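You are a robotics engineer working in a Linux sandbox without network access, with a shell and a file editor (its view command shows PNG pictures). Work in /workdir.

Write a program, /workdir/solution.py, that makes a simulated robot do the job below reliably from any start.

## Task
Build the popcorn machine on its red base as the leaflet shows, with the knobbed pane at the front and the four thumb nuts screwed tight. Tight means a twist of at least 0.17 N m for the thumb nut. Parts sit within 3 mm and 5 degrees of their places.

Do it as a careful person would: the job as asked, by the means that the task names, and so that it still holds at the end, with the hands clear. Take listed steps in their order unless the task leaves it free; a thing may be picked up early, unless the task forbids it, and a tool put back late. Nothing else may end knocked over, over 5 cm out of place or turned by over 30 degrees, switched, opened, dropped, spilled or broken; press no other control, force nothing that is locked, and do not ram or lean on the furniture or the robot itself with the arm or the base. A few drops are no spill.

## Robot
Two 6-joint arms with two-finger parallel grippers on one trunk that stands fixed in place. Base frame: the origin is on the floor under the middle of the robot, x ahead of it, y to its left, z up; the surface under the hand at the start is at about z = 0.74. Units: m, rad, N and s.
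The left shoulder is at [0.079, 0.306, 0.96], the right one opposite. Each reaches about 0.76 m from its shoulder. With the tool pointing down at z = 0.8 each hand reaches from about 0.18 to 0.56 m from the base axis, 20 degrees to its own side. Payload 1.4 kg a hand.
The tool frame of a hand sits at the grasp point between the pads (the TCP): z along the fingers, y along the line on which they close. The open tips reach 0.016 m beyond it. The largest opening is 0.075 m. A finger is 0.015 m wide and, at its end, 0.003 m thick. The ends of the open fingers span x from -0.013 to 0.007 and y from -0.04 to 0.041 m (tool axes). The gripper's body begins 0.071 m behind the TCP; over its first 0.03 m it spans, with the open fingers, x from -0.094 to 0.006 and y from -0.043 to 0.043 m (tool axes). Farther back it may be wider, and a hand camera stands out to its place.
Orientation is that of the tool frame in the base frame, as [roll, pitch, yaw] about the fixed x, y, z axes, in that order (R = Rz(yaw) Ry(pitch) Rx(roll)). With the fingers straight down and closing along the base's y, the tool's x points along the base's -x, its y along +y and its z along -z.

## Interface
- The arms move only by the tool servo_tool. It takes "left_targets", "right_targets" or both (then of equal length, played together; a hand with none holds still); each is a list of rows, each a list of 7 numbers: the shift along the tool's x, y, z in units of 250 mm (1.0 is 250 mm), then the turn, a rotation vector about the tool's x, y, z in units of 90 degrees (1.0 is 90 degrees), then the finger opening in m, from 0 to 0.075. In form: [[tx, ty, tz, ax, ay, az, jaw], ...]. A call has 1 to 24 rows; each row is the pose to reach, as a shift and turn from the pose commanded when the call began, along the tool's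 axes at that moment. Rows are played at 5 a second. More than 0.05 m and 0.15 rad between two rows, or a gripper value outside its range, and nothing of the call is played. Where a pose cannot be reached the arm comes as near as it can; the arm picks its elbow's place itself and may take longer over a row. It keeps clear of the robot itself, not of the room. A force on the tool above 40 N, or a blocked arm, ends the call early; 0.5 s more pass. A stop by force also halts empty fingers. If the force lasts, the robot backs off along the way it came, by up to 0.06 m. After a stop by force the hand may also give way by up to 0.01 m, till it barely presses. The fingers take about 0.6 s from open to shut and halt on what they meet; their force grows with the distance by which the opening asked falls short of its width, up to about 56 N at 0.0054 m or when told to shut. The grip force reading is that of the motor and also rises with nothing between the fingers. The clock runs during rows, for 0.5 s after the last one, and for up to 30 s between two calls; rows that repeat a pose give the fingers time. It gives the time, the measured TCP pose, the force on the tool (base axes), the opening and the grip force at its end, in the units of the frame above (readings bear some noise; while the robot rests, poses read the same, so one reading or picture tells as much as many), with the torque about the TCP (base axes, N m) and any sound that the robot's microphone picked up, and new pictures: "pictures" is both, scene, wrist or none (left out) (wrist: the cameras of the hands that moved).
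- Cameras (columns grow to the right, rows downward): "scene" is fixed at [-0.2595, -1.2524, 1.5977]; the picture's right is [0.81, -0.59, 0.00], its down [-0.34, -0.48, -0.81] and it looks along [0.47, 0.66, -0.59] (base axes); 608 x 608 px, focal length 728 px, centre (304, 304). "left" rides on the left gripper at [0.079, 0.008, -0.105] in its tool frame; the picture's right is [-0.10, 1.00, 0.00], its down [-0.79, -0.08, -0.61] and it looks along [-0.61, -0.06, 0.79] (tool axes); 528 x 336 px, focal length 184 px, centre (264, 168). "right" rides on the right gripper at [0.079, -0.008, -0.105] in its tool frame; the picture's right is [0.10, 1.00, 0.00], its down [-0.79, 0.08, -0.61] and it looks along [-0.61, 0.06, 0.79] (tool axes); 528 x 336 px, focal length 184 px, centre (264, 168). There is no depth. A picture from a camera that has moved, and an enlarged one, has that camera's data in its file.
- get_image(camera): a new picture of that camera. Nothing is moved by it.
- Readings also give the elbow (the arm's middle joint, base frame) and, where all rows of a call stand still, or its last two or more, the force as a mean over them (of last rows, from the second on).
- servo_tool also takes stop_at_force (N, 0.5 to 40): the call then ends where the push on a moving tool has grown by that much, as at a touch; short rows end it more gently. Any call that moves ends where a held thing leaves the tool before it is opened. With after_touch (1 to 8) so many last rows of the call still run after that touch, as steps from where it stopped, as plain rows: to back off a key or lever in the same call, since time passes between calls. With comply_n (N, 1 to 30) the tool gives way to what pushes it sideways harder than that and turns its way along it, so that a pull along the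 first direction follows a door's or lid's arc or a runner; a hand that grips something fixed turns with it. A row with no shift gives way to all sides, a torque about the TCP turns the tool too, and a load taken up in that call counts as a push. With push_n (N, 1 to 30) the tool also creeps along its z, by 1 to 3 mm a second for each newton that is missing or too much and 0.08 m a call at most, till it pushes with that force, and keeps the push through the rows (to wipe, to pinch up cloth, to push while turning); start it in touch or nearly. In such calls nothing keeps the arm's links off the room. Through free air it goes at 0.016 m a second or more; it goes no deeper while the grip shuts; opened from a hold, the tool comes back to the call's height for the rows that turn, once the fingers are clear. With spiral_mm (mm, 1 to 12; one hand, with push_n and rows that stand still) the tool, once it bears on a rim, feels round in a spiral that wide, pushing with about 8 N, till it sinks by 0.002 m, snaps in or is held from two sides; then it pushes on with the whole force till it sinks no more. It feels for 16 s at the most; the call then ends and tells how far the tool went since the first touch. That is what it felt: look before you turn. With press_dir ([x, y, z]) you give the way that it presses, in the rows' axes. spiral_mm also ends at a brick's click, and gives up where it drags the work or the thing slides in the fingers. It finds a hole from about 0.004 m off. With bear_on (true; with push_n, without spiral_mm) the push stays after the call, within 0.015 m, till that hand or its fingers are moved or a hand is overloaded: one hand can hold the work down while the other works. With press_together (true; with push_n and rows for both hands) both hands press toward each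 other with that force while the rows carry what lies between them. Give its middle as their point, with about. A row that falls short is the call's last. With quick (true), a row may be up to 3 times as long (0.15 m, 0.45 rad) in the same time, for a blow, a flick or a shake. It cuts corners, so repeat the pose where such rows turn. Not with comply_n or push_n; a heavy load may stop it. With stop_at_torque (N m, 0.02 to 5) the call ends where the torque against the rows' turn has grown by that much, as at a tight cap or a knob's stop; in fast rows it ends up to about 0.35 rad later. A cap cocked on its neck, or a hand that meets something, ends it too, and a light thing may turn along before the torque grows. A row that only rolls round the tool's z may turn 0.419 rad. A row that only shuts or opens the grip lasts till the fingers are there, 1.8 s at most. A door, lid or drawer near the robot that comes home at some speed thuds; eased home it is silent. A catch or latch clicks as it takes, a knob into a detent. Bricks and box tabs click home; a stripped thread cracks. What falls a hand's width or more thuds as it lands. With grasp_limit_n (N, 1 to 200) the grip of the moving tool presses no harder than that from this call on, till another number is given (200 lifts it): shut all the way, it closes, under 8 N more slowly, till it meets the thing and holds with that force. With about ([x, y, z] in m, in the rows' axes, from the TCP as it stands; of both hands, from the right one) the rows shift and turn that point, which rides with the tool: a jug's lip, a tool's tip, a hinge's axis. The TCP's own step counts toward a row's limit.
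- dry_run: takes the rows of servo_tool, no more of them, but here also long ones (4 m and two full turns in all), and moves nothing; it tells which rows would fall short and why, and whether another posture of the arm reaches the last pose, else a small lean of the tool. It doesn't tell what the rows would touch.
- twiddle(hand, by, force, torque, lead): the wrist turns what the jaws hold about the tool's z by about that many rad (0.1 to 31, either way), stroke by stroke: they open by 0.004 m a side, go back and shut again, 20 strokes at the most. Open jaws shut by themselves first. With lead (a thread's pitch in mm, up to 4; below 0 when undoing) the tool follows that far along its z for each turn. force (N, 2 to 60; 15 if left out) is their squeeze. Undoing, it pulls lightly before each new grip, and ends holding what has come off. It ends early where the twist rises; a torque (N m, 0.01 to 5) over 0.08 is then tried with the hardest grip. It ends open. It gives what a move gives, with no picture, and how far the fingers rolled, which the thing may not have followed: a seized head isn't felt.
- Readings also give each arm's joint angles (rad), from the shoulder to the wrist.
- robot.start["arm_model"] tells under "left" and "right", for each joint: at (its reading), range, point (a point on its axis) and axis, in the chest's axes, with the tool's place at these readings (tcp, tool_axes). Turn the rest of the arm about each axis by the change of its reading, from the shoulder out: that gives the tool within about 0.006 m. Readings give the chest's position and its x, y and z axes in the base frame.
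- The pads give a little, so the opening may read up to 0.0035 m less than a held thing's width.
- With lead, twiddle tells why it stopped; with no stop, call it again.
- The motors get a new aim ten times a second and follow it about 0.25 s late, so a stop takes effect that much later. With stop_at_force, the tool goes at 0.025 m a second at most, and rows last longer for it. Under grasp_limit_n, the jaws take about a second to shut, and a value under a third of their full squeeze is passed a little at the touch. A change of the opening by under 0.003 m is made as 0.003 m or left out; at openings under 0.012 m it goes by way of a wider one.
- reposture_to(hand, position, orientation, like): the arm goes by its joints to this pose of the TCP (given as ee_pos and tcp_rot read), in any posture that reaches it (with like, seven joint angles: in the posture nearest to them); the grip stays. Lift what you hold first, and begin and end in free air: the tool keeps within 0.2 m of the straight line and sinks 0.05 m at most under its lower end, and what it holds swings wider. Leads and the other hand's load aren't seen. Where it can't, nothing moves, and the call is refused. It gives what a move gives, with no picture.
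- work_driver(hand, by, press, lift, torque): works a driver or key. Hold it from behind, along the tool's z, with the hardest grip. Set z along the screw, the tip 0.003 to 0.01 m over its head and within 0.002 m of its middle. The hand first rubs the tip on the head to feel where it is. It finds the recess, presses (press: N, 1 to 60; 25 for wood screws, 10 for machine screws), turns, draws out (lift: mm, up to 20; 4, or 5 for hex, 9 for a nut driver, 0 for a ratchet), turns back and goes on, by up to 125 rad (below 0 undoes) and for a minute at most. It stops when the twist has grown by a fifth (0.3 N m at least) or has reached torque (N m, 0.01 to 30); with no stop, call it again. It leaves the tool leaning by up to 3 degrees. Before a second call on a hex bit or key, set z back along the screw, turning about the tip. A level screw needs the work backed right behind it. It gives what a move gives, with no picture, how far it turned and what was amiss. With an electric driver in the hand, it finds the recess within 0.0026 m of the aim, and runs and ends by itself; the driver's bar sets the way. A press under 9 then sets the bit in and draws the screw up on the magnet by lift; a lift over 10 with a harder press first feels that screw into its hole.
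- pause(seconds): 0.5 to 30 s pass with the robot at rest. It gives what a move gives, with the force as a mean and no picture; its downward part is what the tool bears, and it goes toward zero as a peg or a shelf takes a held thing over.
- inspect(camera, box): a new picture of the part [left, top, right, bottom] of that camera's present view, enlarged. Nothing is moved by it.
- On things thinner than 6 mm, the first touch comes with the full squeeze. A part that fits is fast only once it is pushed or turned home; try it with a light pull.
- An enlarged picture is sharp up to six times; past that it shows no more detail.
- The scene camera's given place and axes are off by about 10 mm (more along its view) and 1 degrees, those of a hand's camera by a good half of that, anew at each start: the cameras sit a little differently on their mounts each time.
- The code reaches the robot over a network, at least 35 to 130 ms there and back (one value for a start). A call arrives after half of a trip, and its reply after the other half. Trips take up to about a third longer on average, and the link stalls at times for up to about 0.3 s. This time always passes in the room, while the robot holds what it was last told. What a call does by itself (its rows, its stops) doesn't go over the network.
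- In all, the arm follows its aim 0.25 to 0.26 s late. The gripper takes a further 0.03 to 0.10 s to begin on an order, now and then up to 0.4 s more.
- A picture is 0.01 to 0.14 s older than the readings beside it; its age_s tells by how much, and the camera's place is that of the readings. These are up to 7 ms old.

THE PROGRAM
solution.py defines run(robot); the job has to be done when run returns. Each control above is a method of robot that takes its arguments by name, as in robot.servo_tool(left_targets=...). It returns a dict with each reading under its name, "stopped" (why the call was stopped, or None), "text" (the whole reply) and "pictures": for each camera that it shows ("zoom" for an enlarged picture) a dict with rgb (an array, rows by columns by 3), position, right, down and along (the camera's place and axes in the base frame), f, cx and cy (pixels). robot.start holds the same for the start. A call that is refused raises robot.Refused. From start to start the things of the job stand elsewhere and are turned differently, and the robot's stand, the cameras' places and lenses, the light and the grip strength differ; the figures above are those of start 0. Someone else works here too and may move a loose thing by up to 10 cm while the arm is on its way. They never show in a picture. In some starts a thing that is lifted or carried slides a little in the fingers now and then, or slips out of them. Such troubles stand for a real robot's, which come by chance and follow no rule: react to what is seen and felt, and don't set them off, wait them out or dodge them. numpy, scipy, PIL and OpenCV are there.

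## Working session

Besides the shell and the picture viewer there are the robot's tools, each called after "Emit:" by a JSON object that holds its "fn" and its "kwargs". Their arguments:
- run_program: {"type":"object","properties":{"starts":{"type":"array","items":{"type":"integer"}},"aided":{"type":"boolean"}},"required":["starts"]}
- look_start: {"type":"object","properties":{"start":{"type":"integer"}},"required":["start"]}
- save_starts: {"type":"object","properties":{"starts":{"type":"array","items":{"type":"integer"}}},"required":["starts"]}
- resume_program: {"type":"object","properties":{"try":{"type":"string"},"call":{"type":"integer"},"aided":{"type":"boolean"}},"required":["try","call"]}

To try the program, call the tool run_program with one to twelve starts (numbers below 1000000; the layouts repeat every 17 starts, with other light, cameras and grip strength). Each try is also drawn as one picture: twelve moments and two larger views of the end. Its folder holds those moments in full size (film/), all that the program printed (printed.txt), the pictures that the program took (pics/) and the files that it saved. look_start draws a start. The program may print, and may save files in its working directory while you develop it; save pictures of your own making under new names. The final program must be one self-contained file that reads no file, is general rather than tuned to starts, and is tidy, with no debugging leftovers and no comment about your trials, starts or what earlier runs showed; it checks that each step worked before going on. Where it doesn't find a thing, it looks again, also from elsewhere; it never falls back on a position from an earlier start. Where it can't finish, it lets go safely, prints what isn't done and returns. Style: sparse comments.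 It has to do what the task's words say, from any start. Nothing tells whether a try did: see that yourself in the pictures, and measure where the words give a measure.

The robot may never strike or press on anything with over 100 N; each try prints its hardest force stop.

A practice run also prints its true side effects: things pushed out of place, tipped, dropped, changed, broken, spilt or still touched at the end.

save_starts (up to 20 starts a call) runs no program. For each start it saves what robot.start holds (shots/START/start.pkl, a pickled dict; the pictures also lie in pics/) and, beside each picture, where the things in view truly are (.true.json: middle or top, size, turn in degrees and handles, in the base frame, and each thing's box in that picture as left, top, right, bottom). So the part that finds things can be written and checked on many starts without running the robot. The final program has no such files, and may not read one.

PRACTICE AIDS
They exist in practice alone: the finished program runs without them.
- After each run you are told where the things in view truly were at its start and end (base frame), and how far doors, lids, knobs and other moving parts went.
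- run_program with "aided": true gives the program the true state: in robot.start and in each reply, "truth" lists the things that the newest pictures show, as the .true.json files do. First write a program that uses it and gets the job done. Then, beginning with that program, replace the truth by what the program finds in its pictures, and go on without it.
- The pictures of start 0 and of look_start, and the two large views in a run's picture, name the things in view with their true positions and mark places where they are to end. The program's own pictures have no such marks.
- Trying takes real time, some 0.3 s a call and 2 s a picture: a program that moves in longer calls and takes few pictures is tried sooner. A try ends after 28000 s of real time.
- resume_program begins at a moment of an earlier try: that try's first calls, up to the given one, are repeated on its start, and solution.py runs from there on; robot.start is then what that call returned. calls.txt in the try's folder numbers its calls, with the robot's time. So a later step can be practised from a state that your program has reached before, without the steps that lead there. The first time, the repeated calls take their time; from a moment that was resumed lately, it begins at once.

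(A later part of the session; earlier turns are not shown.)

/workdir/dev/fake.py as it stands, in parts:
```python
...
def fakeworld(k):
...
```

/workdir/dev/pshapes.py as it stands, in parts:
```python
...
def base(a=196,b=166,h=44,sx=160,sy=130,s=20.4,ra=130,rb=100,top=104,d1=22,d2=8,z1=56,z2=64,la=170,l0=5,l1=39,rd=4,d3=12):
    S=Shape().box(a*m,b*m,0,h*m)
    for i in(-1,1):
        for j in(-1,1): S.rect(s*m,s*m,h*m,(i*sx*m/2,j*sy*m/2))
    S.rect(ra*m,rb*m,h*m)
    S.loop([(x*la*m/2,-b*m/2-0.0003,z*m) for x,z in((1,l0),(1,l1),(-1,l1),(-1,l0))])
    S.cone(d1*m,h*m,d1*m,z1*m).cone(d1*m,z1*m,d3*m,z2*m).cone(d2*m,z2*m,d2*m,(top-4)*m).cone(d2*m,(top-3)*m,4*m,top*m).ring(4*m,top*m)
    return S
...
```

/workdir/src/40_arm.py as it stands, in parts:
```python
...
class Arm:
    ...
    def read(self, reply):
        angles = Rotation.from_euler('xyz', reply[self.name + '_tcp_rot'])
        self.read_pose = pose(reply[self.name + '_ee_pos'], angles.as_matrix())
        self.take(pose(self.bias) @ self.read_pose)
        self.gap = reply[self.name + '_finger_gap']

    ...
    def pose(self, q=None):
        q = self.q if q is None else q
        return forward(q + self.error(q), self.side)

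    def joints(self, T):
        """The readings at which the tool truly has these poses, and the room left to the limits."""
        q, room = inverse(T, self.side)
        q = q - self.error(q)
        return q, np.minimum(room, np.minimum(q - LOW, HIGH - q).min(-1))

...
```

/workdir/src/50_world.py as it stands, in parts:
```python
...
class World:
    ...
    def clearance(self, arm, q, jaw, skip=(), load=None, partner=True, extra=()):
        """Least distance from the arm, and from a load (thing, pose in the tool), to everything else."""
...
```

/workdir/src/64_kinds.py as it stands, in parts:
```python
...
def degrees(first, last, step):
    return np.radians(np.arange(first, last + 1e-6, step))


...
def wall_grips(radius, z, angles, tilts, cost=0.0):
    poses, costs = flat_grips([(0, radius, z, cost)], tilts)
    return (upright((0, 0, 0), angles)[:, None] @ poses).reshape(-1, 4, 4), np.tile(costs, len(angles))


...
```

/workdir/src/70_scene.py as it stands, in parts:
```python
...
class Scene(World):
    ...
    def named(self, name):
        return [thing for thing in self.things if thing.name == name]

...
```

```bash
cd /workdir; cat > dev/t23.py <<'E'
exec(open('/workdir/dev/fake.py').read())
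np.set_printoptions(precision=1)
job=fakeworld(16);pot=job.named('pot')[0];print(pot.pose()[:3,3]*1000,job.base.pose()[:3,3]*1000)
for arm in(job.right,job.left):
  for pitch in (45,50,55,60,65,70):
    for z in (48,54):
        g,_=wall_grips(42.5,z,degrees(0,355,5),np.radians([pitch]));t=pot.pose()@g;q,room=arm.joints(t);k=room.argmax()
        a=job.clearance(arm,q[k],.022,partner=False)[0];b=job.clearance(arm,q[k],.022,[job.base],partner=False)[0]
        print(arm.name,pitch,z,'room %.2f clear %.0f without base %.0f'%(room[k],a*1000,b*1000),q[k].round(2).tolist())
E
python dev/t23.py
```

```text
[649.  10. 740.] [477. -30. 790.]
right 45 48 room 0.13 clear -9 without base 7 [0.5, 1.26, 0.74, 0.38, -0.25, -0.26]
right 45 54 room 0.13 clear -3 without base 7 [0.5, 1.25, 0.73, 0.39, -0.25, -0.26]
right 50 48 room 0.27 clear -17 without base 6 [0.47, 1.17, 0.96, 0.14, 0.24, 0.2]
right 50 54 room 0.26 clear -14 without base 7 [0.47, 1.16, 0.95, 0.16, 0.24, 0.2]
right 55 48 room 0.39 clear -29 without base 6 [0.48, 1.13, 1.11, -0.05, 0.26, 0.19]
right 55 54 room 0.39 clear -23 without base 7 [0.48, 1.11, 1.11, -0.04, 0.26, 0.19]
right 60 48 room 0.50 clear -41 without base 5 [0.5, 1.1, 1.23, -0.25, -0.23, -0.14]
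right 60 54 room 0.50 clear -35 without base 6 [0.5, 1.09, 1.23, -0.23, -0.23, -0.14]
right 65 48 room 0.60 clear -39 without base -7 [0.49, 1.1, 1.33, -0.42, -0.25, -0.12]
right 65 54 room 0.60 clear -45 without base -1 [0.49, 1.08, 1.33, -0.41, -0.25, -0.12]
right 70 48 room 0.68 clear -28 without base -19 [0.49, 1.11, 1.4, -0.59, -0.26, -0.1]
right 70 54 room 0.68 clear -33 without base -13 [0.49, 1.09, 1.4, -0.58, -0.26, -0.1]
left 45 48 room 0.20 clear -9 without base 7 [-0.44, 1.19, 0.86, 0.31, -0.24, -0.24]
left 45 54 room 0.20 clear -3 without base 7 [-0.44, 1.18, 0.86, 0.32, -0.24, -0.24]
left 50 48 room 0.34 clear -4 without base 6 [-0.47, 1.13, 1.05, 0.1, 0.25, 0.22]
left 50 54 room 0.34 clear -4 without base 6 [-0.47, 1.12, 1.05, 0.11, 0.25, 0.22]
left 55 48 room 0.46 clear -4 without base 6 [-0.46, 1.09, 1.19, -0.09, 0.28, 0.2]
left 55 54 room 0.46 clear -4 without base 6 [-0.46, 1.08, 1.19, -0.08, 0.28, 0.2]
left 60 48 room 0.58 clear -5 without base 5 [-0.44, 1.07, 1.3, -0.29, -0.22, -0.13]
left 60 54 room 0.58 clear -5 without base 6 [-0.44, 1.06, 1.3, -0.27, -0.22, -0.13]
left 65 48 room 0.67 clear -7 without base -7 [-0.45, 1.07, 1.39, -0.46, -0.23, -0.11]
left 65 54 room 0.67 clear -5 without base -1 [-0.45, 1.05, 1.39, -0.45, -0.23, -0.11]
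left 70 48 room 0.75 clear -19 without base -19 [-0.45, 1.08, 1.46, -0.63, -0.24, -0.09]
left 70 54 room 0.75 clear -13 without base -13 [-0.45, 1.06, 1.46, -0.62, -0.24, -0.09]
```

View /workdir/shots/16/pics/000_scene.png

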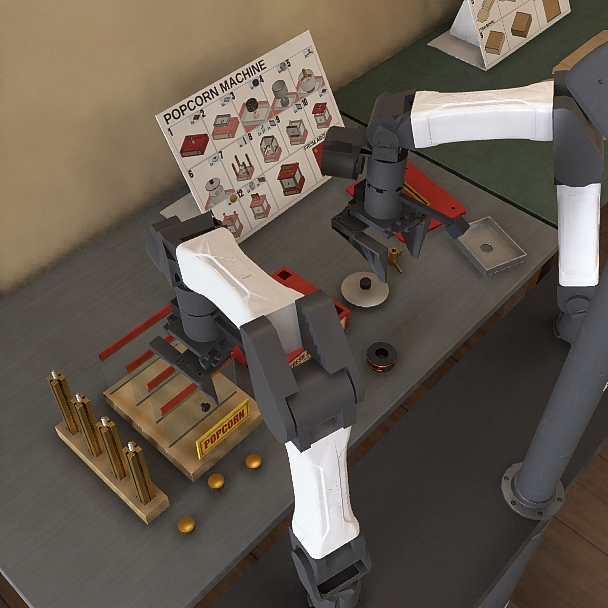

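```bash
cd /workdir && ls -la . src dev && wc -l src/*.py
```

```text
.:
total 120
drwxr-xr-x 10 agent agent  4096 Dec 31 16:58 .
drwxr-xr-x 22 root  root   4096 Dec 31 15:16 ..
drwxr-xr-x  2 agent agent  4096 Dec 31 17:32 __pycache__
-rwxr-xr-x  1 agent agent   280 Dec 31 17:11 build.sh
drwxr-xr-x  3 agent agent  4096 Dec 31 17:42 dev
drwxr-xr-x  2 agent agent  4096 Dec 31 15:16 pics
drwxr-xr-x 28 agent agent  4096 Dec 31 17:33 runs
drwxr-xr-x 19 agent agent  4096 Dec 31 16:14 shots
-rw-r--r--  1 agent agent 71299 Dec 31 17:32 solution.py
drwxr-xr-x  2 agent agent  4096 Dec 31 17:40 src
drwxr-xr-x  3 agent agent  4096 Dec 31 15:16 start0
drwxr-xr-x  2 agent agent  4096 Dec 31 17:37 tmp

dev:
total 156
drwxr-xr-x  3 agent agent 4096 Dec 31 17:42 .
drwxr-xr-x 10 agent agent 4096 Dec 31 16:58 ..
drwxr-xr-x  2 agent agent 4096 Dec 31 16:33 __pycache__
-rw-r--r--  1 agent agent 1501 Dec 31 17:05 data.py
-rw-r--r--  1 agent agent 1816 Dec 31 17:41 fake.py
-rw-r--r--  1 agent agent 3110 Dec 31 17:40 harness.py
-rw-r--r--  1 agent agent 4344 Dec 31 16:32 kin.py
-rw-r--r--  1 agent agent 1321 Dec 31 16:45 lay.py
-rw-r--r--  1 agent agent 2514 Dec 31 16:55 load.py
-rw-r--r--  1 agent agent  376 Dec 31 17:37 m.py
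-rw-r--r--  1 agent agent 3468 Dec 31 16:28 pshapes.py
-rw-r--r--  1 agent agent 1348 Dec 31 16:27 t1.py
-rw-r--r--  1 agent agent 1878 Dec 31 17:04 t10.py
-rw-r--r--  1 agent agent 1045 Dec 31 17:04 t11.py
-rw-r--r--  1 agent agent  830 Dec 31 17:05 t12.py
-rw-r--r--  1 agent agent 1457 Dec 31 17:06 t13.py
-rw-r--r--  1 agent agent 1406 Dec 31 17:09 t14.py
-rw-r--r--  1 agent agent 2921 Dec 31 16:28 t2.py
-rw-r--r--  1 agent agent  977 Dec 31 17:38 t20.py
-rw-r--r--  1 agent agent 1150 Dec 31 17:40 t21.py
-rw-r--r--  1 agent agent 1518 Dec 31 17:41 t22.py
-rw-r--r--  1 agent agent  618 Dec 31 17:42 t23.py
-rw-r--r--  1 agent agent 1488 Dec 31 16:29 t3.py
-rw-r--r--  1 agent agent  839 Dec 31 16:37 t4.py
-rw-r--r--  1 agent agent 2442 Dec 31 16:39 t5.py
-rw-r--r--  1 agent agent  913 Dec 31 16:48 t6.py
-rw-r--r--  1 agent agent 1239 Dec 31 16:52 t7.py
-rw-r--r--  1 agent agent  859 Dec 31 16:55 t8.py
-rw-r--r--  1 agent agent 1142 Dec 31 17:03 t9.py
-rw-r--r--  1 agent agent  593 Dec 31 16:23 util.py
-rw-r--r--  1 agent agent 8257 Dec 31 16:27 vis.py
-rw-r--r--  1 agent agent 2034 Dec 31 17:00 w_collect.py
-rw-r--r--  1 agent agent 1594 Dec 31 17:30 w_drag.py
-rw-r--r--  1 agent agent  276 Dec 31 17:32 w_five.py
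-rw-r--r--  1 agent agent  253 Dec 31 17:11 w_learn.py
-rw-r--r--  1 agent agent  858 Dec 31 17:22 w_pos.py

src:
total 108
drwxr-xr-x  2 agent agent  4096 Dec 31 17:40 .
drwxr-xr-x 10 agent agent  4096 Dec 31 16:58 ..
-rw-r--r--  1 agent agent  5208 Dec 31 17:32 10_geometry.py
-rw-r--r--  1 agent agent 11844 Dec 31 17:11 20_shapes.py
-rw-r--r--  1 agent agent  8008 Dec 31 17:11 30_vision.py
-rw-r--r--  1 agent agent  7984 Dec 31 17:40 40_arm.py
-rw-r--r--  1 agent agent  6898 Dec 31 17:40 50_world.py
-rw-r--r--  1 agent agent  2506 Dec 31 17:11 60_survey.py
-rw-r--r--  1 agent agent  5569 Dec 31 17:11 62_search.py
-rw-r--r--  1 agent agent  3755 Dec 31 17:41 64_kinds.py
-rw-r--r--  1 agent agent  8444 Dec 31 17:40 70_scene.py
-rw-r--r--  1 agent agent  6244 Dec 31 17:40 74_handling.py
-rw-r--r--  1 agent agent 13133 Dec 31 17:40 76_moving.py
-rw-r--r--  1 agent agent  2714 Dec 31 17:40 78_assembly.py
  170 src/10_geometry.py
  241 src/20_shapes.py
  167 src/30_vision.py
  161 src/40_arm.py
  141 src/50_world.py
   54 src/60_survey.py
   90 src/62_search.py
   79 src/64_kinds.py
  166 src/70_scene.py
  141 src/74_handling.py
  215 src/76_moving.py
   52 src/78_assembly.py
 1677 total
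```

```bash
cd /workdir && cat src/0*.py src/10_geometry.py src/20_shapes.py
```

```text
"""Builds the popcorn machine with two arms, guided by the hand cameras."""
import itertools

import cv2
import numpy as np
from scipy.optimize import least_squares
from scipy.sparse.csgraph import dijkstra
from scipy.spatial.transform import Rotation

MM = 1e-3
PI = np.pi
X, Y, Z = np.eye(3)
CORNERS = np.array([(1, 1), (-1, 1), (-1, -1), (1, -1)])
norm = np.linalg.norm


class Trouble(Exception):
    """A step did not work; the caller may try again."""


class Lost(Trouble):
    """A thing is not where it was thought to be."""

    def __init__(self, thing):
        super().__init__('the %s is not where it was' % thing.name)
        self.thing = thing


# ---------------------------------------------------------------- poses

def turn(axis, angle):
    angle = np.asarray(angle, float)
    i, j = (axis + 1) % 3, (axis + 2) % 3
    R = np.zeros(angle.shape + (3, 3))
    R[..., axis, axis] = 1
    R[..., i, i] = R[..., j, j] = np.cos(angle)
    R[..., j, i] = np.sin(angle)
    R[..., i, j] = -np.sin(angle)
    return R


def pose(p=(0, 0, 0), R=np.eye(3)):
    p = np.asarray(p, float)
    T = np.zeros(np.broadcast_shapes(p.shape[:-1], R.shape[:-2]) + (4, 4))
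    T[..., :3, :3], T[..., :3, 3], T[..., 3, 3] = R, p, 1
    return T


def upright(p, yaw=0.0):
    return pose(p, turn(2, yaw))


def inv(T):
    R = np.swapaxes(T[..., :3, :3], -1, -2)
    return pose(-(R @ T[..., :3, 3:])[..., 0], R)


def apply(T, points):
    points = np.asarray(points, float)
    if points.ndim == 1:
        return T[..., :3, :3] @ points + T[..., :3, 3]
    return points @ np.swapaxes(T[..., :3, :3], -1, -2) + T[..., None, :3, 3]


def matrix(vector):
    return Rotation.from_rotvec(vector).as_matrix()


def nudge(T, d):
    """T shifted by d[:3] and turned about its own origin by d[3:], in outer axes."""
    d = np.asarray(d, float)
    return pose(T[..., :3, 3] + d[..., :3], matrix(d[..., 3:]) @ T[..., :3, :3])


def diff(A, B):
    R = A[..., :3, :3] @ np.swapaxes(B[..., :3, :3], -1, -2)
    return np.concatenate([A[..., :3, 3] - B[..., :3, 3], Rotation.from_matrix(R).as_rotvec()], -1)


def between(A, B, count):
    return nudge(A, np.linspace(0, 1, count + 1)[1:, None] * diff(B, A))


def about(point, vector):
    R = matrix(vector)
    return pose(point - R @ point, R)


def yaw_of(T):
    return np.arctan2(T[..., 1, 0] - T[..., 0, 1], T[..., 0, 0] + T[..., 1, 1])


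def wrap(angle, period=2 * PI):
    return (angle + period / 2) % period - period / 2


def unit(v):
    return v / np.maximum(norm(v, axis=-1, keepdims=True), 1e-12)


def grid(*axes):
    return np.array(list(itertools.product(*axes)), float).T


def tool(p, heading=0.0, pitch=0.0, roll=0.0):
    """Tool pose: fingers down, then pitched towards the heading and rolled."""
    return pose(p, turn(2, heading) @ turn(1, PI - np.asarray(pitch)) @ turn(2, roll))


# ---------------------------------------------------------------- kinematics

AXES = (2, 1, 1, 1, 0, 2)
LINKS = np.array([(0, 0, 0), (20, 0, 0), (0, 0, 264), (-60, 0, 245), (0, 0, 74), (0, 0, 0)]) * MM
TIP = np.array([44, 0, 166.3]) * MM
LOW = np.array([-2.583, -1.536, 0.035, -1.536, -1.536, -2.059])
HIGH = np.array([2.583, 2.059, 3.054, 1.536, 1.536, 2.059])
MASSES = ((1, 1.3, (0, 0, .13)), (2, 1.0, (-.05, 0, .13)), (3, .45, (0, 0, .05)), (5, 1.0, (0, 0, .08)))


def shoulder(side):
    return np.array([0.06, 0.3 * side, 0.96])


def frames(q, side):
    T, out = pose(shoulder(side)), []
    for j in range(6):
        T = T @ pose(LINKS[j], turn(AXES[j], q[..., j]))
        out.append(T)
    return out + [T @ pose(TIP)]


def forward(q, side):
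    return frames(q, side)[-1]


def inverse(T, side):
    """Joint angles for tool poses, and how far they stay inside the arm's range."""
    wrist = apply(T, -TIP) - shoulder(side)
    q1 = np.arctan2(wrist[..., 1], wrist[..., 0])
    M = turn(2, -q1) @ T[..., :3, :3]
    q5 = -np.arcsin(np.clip(M[..., 1, 2], -1, 1))
    q6 = np.arctan2(M[..., 1, 0], M[..., 1, 1])
    pitch = np.arctan2(M[..., 0, 2], M[..., 2, 2]) % (2 * PI)
    r = np.hypot(wrist[..., 0], wrist[..., 1]) - LINKS[1, 0] - LINKS[4, 2] * np.sin(pitch)
    z = wrist[..., 2] - LINKS[4, 2] * np.cos(pitch)
    a, b, d = LINKS[2, 2], norm(LINKS[3]), np.hypot(r, z)
    bend = np.arccos(np.clip((d * d - a * a - b * b) / (2 * a * b), -1, 1))
    q2 = np.arctan2(r, z) - np.arctan2(b * np.sin(bend), a + b * np.cos(bend))
    q3 = bend + np.arctan2(-LINKS[3, 0], LINKS[3, 2])
    q = np.stack([q1, q2, q3, pitch - q2 - q3, q5, q6], -1)
    return q, np.minimum(np.minimum(q - LOW, HIGH - q).min(-1), (a + b - d) * 8)


def jacobian(q, side):
    F = frames(q, side)
    axes = np.stack([F[j][..., :3, AXES[j]] for j in range(6)], -2)
    levers = np.stack([F[6][..., :3, 3] - F[j][..., :3, 3] for j in range(6)], -2)
    return np.concatenate([np.cross(axes, levers), axes], -1)


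def weight_torque(q, side):
    F, torque = frames(q, side), np.zeros(q.shape)
    for link, mass, centre in MASSES:
        p = apply(F[link], centre)
        for j in range(link + 1):
            moment = np.cross(p - F[j][..., :3, 3], -9.81 * mass * Z)
            torque[..., j] += (moment * F[j][..., :3, AXES[j]]).sum(-1)
    return torque


# ---------------------------------------------------------------- shapes (sizes in mm)

class Shape:
    """Edges and coloured spots to look for, and convex solids that hide and obstruct."""

    def __init__(self, period=0.0):
        self.period = period
        self.lines = np.zeros((0, 2, 3))
        self.cones = np.zeros((0, 6))
        self.spots = np.zeros((0, 4))
        self.solids = np.zeros((0, 14, 4))
        self.opaque = np.zeros(0, bool)
        self.hull = np.zeros((0, 3))

    def path(self, points, closed=False):
        points = np.asarray(points, float) * MM
        pairs = np.stack([points, np.roll(points, -1, 0)], 1)
        self.lines = np.concatenate([self.lines, pairs if closed else pairs[:-1]])
        return self

    def rect(self, a, b, z, at=(0, 0)):
        return self.path(np.c_[CORNERS * (a / 2, b / 2) + at, [z] * 4], True)

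    def ring(self, d, z, at=(0, 0)):
        return self.path(turn(2, np.arange(48) * PI / 24) @ (d * 0.5007, 0, z) + (*at, 0), True)

    def solid(self, planes, points, opaque=True):
        planes = np.resize(np.asarray(planes, float), (14, 4)) * (1, 1, 1, MM)
        self.solids = np.concatenate([self.solids, [planes / norm(planes[:, :3], axis=1, keepdims=True)]])
        self.opaque = np.append(self.opaque, opaque)
        self.hull = np.concatenate([self.hull, np.asarray(points) * MM])
        return self

    def block(self, a, b, z0, z1, at=(0, 0), opaque=True):
        low, high = np.array([at[0] - a / 2, at[1] - b / 2, z0]), np.array([at[0] + a / 2, at[1] + b / 2, z1])
        points = grid(*(np.linspace(l, h, 2 + int((h - l) / 25)) for l, h in zip(low, high))).T
        return self.solid(np.r_[np.c_[np.eye(3), high], np.c_[-np.eye(3), -low]], points, opaque)

    def box(self, a, b, z0, z1, at=(0, 0)):
        for x, y in CORNERS * (a / 2, b / 2) + at:
            self.path([(x, y, z0), (x, y, z1)])
        return self.block(a, b, z0, z1, at).rect(a, b, z0, at).rect(a, b, z1, at)

    def outline(self, d0, z0, d1, z1, at=(0, 0)):
        self.cones = np.r_[self.cones, [np.array([*at, d0 / 2, z0, d1 / 2, z1]) * MM]]
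        return self

    def drum(self, d0, z0, d1, z1, at=(0, 0)):
        ways, slope = turn(2, np.arange(12) * PI / 6) @ X, (d0 - d1) * 0.48 / (z1 - z0)
        sides = np.c_[ways + slope * Z, ways[:, :2] @ at + d0 * 0.48 + slope * z0]
        points = np.r_[ways * d0 / 2 + (*at, z0), ways * d1 / 2 + (*at, z1)]
        return self.solid(np.r_[sides, [(0, 0, 1, z1), (0, 0, -1, -z0)]], points)

    def cone(self, d0, z0, d1, z1, at=(0, 0)):
        return self.outline(d0, z0, d1, z1, at).drum(d0, z0, d1, z1, at)

    def tube(self, d, wall, z0, z1):
        stave = Shape().block(wall * 0.5, (d - wall) * 0.2, z0, z1 - 0.3, (d / 2 - wall * 0.62, 0))
        for k in range(16):
            self.add(stave, upright((0, 0, 0), k * PI / 8))
        return self

    def paint(self, colour, points):
        points = np.reshape(points, (-1, 3)) * MM
        self.spots = np.r_[self.spots, np.c_[points, [COLOURS.index(colour)] * len(points)]]
        return self

    def add(self, other, T=np.eye(4), edges=True):
        normals = other.solids[..., :3] @ T[:3, :3].T
        solids = np.concatenate([normals, other.solids[..., 3:] + normals @ T[:3, 3:]], -1)
        self.solids, self.opaque = np.r_[self.solids, solids], np.r_[self.opaque, other.opaque]
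        self.hull = np.r_[self.hull, apply(T, other.hull)]
        if edges:
            cones = other.cones + np.array([0, 0, 0, 1, 0, 1]) * T[2, 3]
            cones[:, :2] = cones[:, :2] @ T[:2, :2].T + T[:2, 3]
            self.cones, self.lines = np.r_[self.cones, cones], np.r_[self.lines, apply(T, other.lines)]
            self.spots = np.r_[self.spots, np.c_[apply(T, other.spots[:, :3]), other.spots[:, 3]]]
        return self

    def segments(self, eye):
        x, y, r0, z0, r1, z1 = self.cones.T
        ratio = (r0 + (r1 - r0) * (eye[2] - z0) / (z1 - z0)) / np.hypot(eye[0] - x, eye[1] - y)
        out = [self.lines]
        for way in (-1, 1):
            a = np.arctan2(eye[1] - y, eye[0] - x) + way * np.arccos(np.clip(ratio, -1, 1))
            ends = [np.c_[x + r * np.cos(a), y + r * np.sin(a), z] for r, z in ((r0, z0), (r1, z1))]
            out.append(np.stack([ends[0], np.where(abs(ratio)[:, None] < 1, ends[1], ends[0])], 1))
        return np.concatenate(out)

    def hides(self, points, eye, grow):
        solids = self.solids[self.opaque]
        room = solids[..., 3:] + grow - solids[..., :3] @ points.T
        rate = solids[..., :3] @ (eye - points).T
        reach = room / np.where(abs(rate) < 1e-9, 1e-9, rate)
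        enter, leave = np.where(rate <= -1e-9, reach, 0).max(1), np.where(rate > -1e-9, reach, 1).min(1)
        return (np.maximum(enter, 0) < np.minimum(leave, 1)).any(0)

    def distance(self, points):
        return (self.solids[..., :3] @ points.T - self.solids[..., 3:]).max(1).min(0)


COLOURS = ('red', 'gold', 'black', 'cream', 'steel')
SOCKETS = CORNERS * (80, 65)
BASE_TOP = 0.05


def circle(d, z, count=8, at=(0, 0)):
    return turn(2, np.arange(count) * 2 * PI / count) @ (d / 2, 0, z) + (*at, 0)


def base_shape(a=196, b=166, socket=20.4, ra=130.3, rb=100.3, top=54.5, boss=21.7, z1=12.3, z2=19.5, d3=12, pin=7.8, la=170.9, l0=40, l1=5.1):
    shape = Shape(PI).block(a, b, -50, -4).rect(a, b, 0).rect(ra, rb, 0)
    for (i, j), at in zip(CORNERS, SOCKETS):
        shape.rect(socket, socket, 0, at).path([(i * a / 2, j * b / 2, 0), (i * a / 2, j * b / 2, -44)])
        if i == j:
            shape.block(a, 33, -4, 0, (0, j * 66.5)).block(33, b, -4, 0, (i * 81.5, 0))
    shape.cone(boss, -2, boss, z1).cone(boss, z1, d3, z2).cone(pin, z2, pin, top - 4).cone(pin, top - 3, 4, top)
    shape.path([(-la / 2, -83.3, -l0), (-la / 2, -83.3, -l1), (la / 2, -83.3, -l1), (la / 2, -83.3, -l0)])

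    return shape.paint('red', grid((-50, -17, 17, 50), (-66, 66), [0]).T).paint('red', grid((-82, 82), (-30, 0, 30), [0]).T)


def pan_shape(a=128, b=98, h=20, ia=122, ib=92, hole=25, floor=2.5):
    shape = Shape(PI).rect(a, b, h).rect(ia, ib, h).rect(a, b, 0).ring(hole, floor).block(a, b, 0, floor)
    for i, j in CORNERS:
        shape.path([(i * a / 2, j * b / 2, 0), (i * a / 2, j * b / 2, h)])
        if i == j:
            shape.block(3, b, 0, h, (i * (a - 3) / 2, 0)).block(a, 3, 0, h, (0, j * (b - 3) / 2))
    return shape.paint('steel', grid((-40, 40), (-25, 0, 25), [floor]).T)


def heater_shape(d=50, h=22, hole=23, coil=52):
    shape = Shape().drum(d, 0, d, h).outline(coil, 4, coil, 18).ring(d, h).ring(hole, h).ring(d, 0)
    return shape.paint('black', circle(37, h))


def pot_shape(d=88, h=48, inner=82, hole=9, floor=3):
    shape = Shape().ring(d, h).ring(inner, h).ring(hole, floor).drum(d, 0, d, floor).outline(d, 5, d, h)
    return shape.tube(d, 3, 0, h).paint('steel', circle(50, floor)).paint('steel', circle(d, 30))


def stirrer_shape(d=18, h=34, bore=9, r=36, t=3, z0=1, z1=8):
    shape = Shape(2 * PI / 3).cone(d, 0, d, h).ring(d, h).ring(bore, h).paint('gold', circle(13.5, h, 6))
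    blade = Shape().box(r - 9, t, z0, z1, ((r + 9) / 2, 0)).paint('gold', grid((15, 23, 31), [0], [z1]).T)
    for k in range(3):
        shape.add(blade, upright((0, 0, 0), k * 2 * PI / 3))
    return shape.paint('gold', circle(d, 18, 6))


def lid_shape(d=92, z=7, knob=21.5, h=31, z0=14, kt=18):
    shape = Shape().ring(d, z).drum(d, z - 2, d, z).drum(d, z, knob, z0).cone(knob, z0, knob, h - 2).ring(knob, z0).ring(kt, h)
    return shape.paint('black', circle(9, h, 6)).paint('black', circle(knob, 22, 6)).paint('steel', circle(70, z + 3))


def roof_shape(a=202, b=172, t=8, hole=8, cup=42, cy=36, ha=118, hb=16, hy=-10, h=28, sa=111, sb=5):
    shape = Shape(2 * PI).block(a, b, 0, t).ring(cup, t, (0, cy))
    for z, i in itertools.product((0, t), (-1, 1)):
        shape.path([(i * a / 2, 9 - b / 2, z), (i * a / 2, b / 2 - 9, z)])
        shape.path([(9 - a / 2, i * b / 2, z), (a / 2 - 9, i * b / 2, z)])
    for at in SOCKETS:
        shape.ring(hole, t, at)
    shape.box(ha, hb, t, h, (0, hy)).rect(sa, sb, h, (0, hy)).paint('gold', grid((-45, -15, 15, 45), (hy - 5, hy + 5), [h]).T)
    return shape.paint('red', grid((-85, -45, 45, 85), (-75, -45, 45, 75), [t]).T)


def post_shape(a=20, h=157, groove=4.3, deep=5, top=174, stud=6):
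    face = Shape()
    edge = [(a / 2, groove / 2), (a / 2, a / 2), (groove / 2, a / 2)]
    for x, y in edge:
        face.path([(x, y, 0), (x, y, h)])
    face.path([(*p, h) for p in [(a / 2 - deep, groove / 2)] + edge + [(groove / 2, a / 2 - deep)]])
    face.path([(*p, 0) for p in edge]).paint('gold', grid([a / 2], (-6, 6), (60, 100, 140)).T)
    shape = Shape(PI / 2).block(a, a, 0, h).cone(stud, h, stud, top - 2).ring(stud - 2, top)
    for k in range(4):
        shape.add(face, upright((0, 0, 0), k * PI / 2))
    return shape.paint('gold', circle(18, h, 4) @ turn(2, PI / 4))


def pane_shape(a, knob=False, t=3, h=129, strip=12):
    shape = Shape(2 * PI if knob else PI).box(a, t, h - strip, h).block(a, t, 0, h, opaque=False)
    shape.path([(-a / 2, 0, h - strip), (-a / 2, 0, 0), (a / 2, 0, 0), (a / 2, 0, h - strip)])
    if knob:
        shape.block(16, 12, 55, 75, (0, -7.5))
    return shape.paint('red', grid(np.linspace(5 - a / 2, a / 2 - 5, 6), (-t / 2, t / 2), [h - strip / 2]).T)


def sign_shape(a=110, t=4, h=62):
    return Shape(2 * PI).box(a, t, 0, h).paint('gold', grid((-45, -15, 15, 45), (-t / 2, t / 2), [h - 4]).T)


def nut_shape(d=25, h=11):
    return Shape().cone(d, 0, d, h).ring(d, 0).ring(d, h).paint('gold', circle(14, h, 6))


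def cup_shape(d=41, h=41, inner=35.6, flange=53, f0=15, f1=18, foot=40):
    shape = Shape().cone(d, f1, d, h).ring(d, h).ring(inner, h).drum(flange, f0, flange, f1).ring(flange, f1).ring(flange, f0)
    return shape.cone(foot, 0, d, f0).ring(foot, 0).paint('cream', circle(38, h)).paint('cream', circle(d, 32))


def pane_rack(a=165, b=232, h=27, y=97):
    return Shape(2 * PI).box(a, b, 0, h, (0, y))


def post_rack(a=44, b=230, h=26, y=0):
    return Shape(PI).box(a, b, 0, h, (0, y))


def finger_edges(jaw, t0=1.1, t1=1.9, t2=3.46, t3=4.98, t4=5.74, t5=12, t6=19, x0=-6.7, x1=-18.65, x2=-29.3, x3=-45.3, g2=0.7, g3=1.75, xt=5.5):
    shape = Shape()
    for way in (-1, 1):
        outer = [(xt, 0, 16), (xt, t0, 16), (7, t1, 13.5), (7, t2, 3), (7, t3, -5), (7, t4, -12), (7, t5, -28), (7, t6, -45)]
        inner = [(x0, 0, 16), (x1, 0, 3), (x2, g2, -8), (x3, g3, -25)]
        for points in [outer] + [inner] * (jaw > 0.015):
            shape.path(((np.array(points) + Y * jaw / 2 / MM) * (1, way, 1)) @ turn(1, 0.0235) + (1.0, 0, -0.3))
    return shape


def hand_solids(jaw):
    shape = Shape().block(100, 88, -86, -57, (-44, 0)).drum(60, -195, 60, -86, (-44, 0))
    for way in (-1, 1):
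        inner = jaw / 2 / MM
        for slope, width in ((0.15, 4.2), (0.4, 1.0)):
            planes = [(1, 0, 0, 7), (0, 0, 1, 16), (0, 0, -1, 62), (-1, 0, 1, 22), (-1, 0, 0, 94),
                      (0, -way, 0, -inner), (0, way, slope, inner + width)]
            shape.solid(planes, [(0, way * inner, 0)])
    return shape


def hand_balls(jaw, side):
    """Spheres (x, y, z, radius) that fill the hand, in the tool frame."""
    balls = []
    for z, r in ((14.5, 1.5), (9, 2), (2, 2.5), (-7, 3.5), (-17, 5), (-29, 7.5), (-43, 10.5), (-55, 12)):
        back = max(z - 22 - max(0, -z - 25), -94) + r
        for x in np.linspace(7 - r, back, int((7 - r - back) / max(2 * r, 7)) + 2):
            balls += [(x, way * (jaw / 2 / MM + r), z, r) for way in (-1, 1)]
    balls += [(x, y, -72, 16) for x in (-81, -56, -31, -7) for y in (-30, 0, 30)]
    balls += [(-44, 0, z, 32) for z in (-100, -130, -165)] + [(-84, 0, -92, 14)]
    balls += [(x, 8 * side, -106, 10) for x in (0, 20, 40, 60)] + [(87, 8 * side, -110, 23)]
    return np.array(balls) * MM

cat: 'src/0*.py': No such file or directory
```

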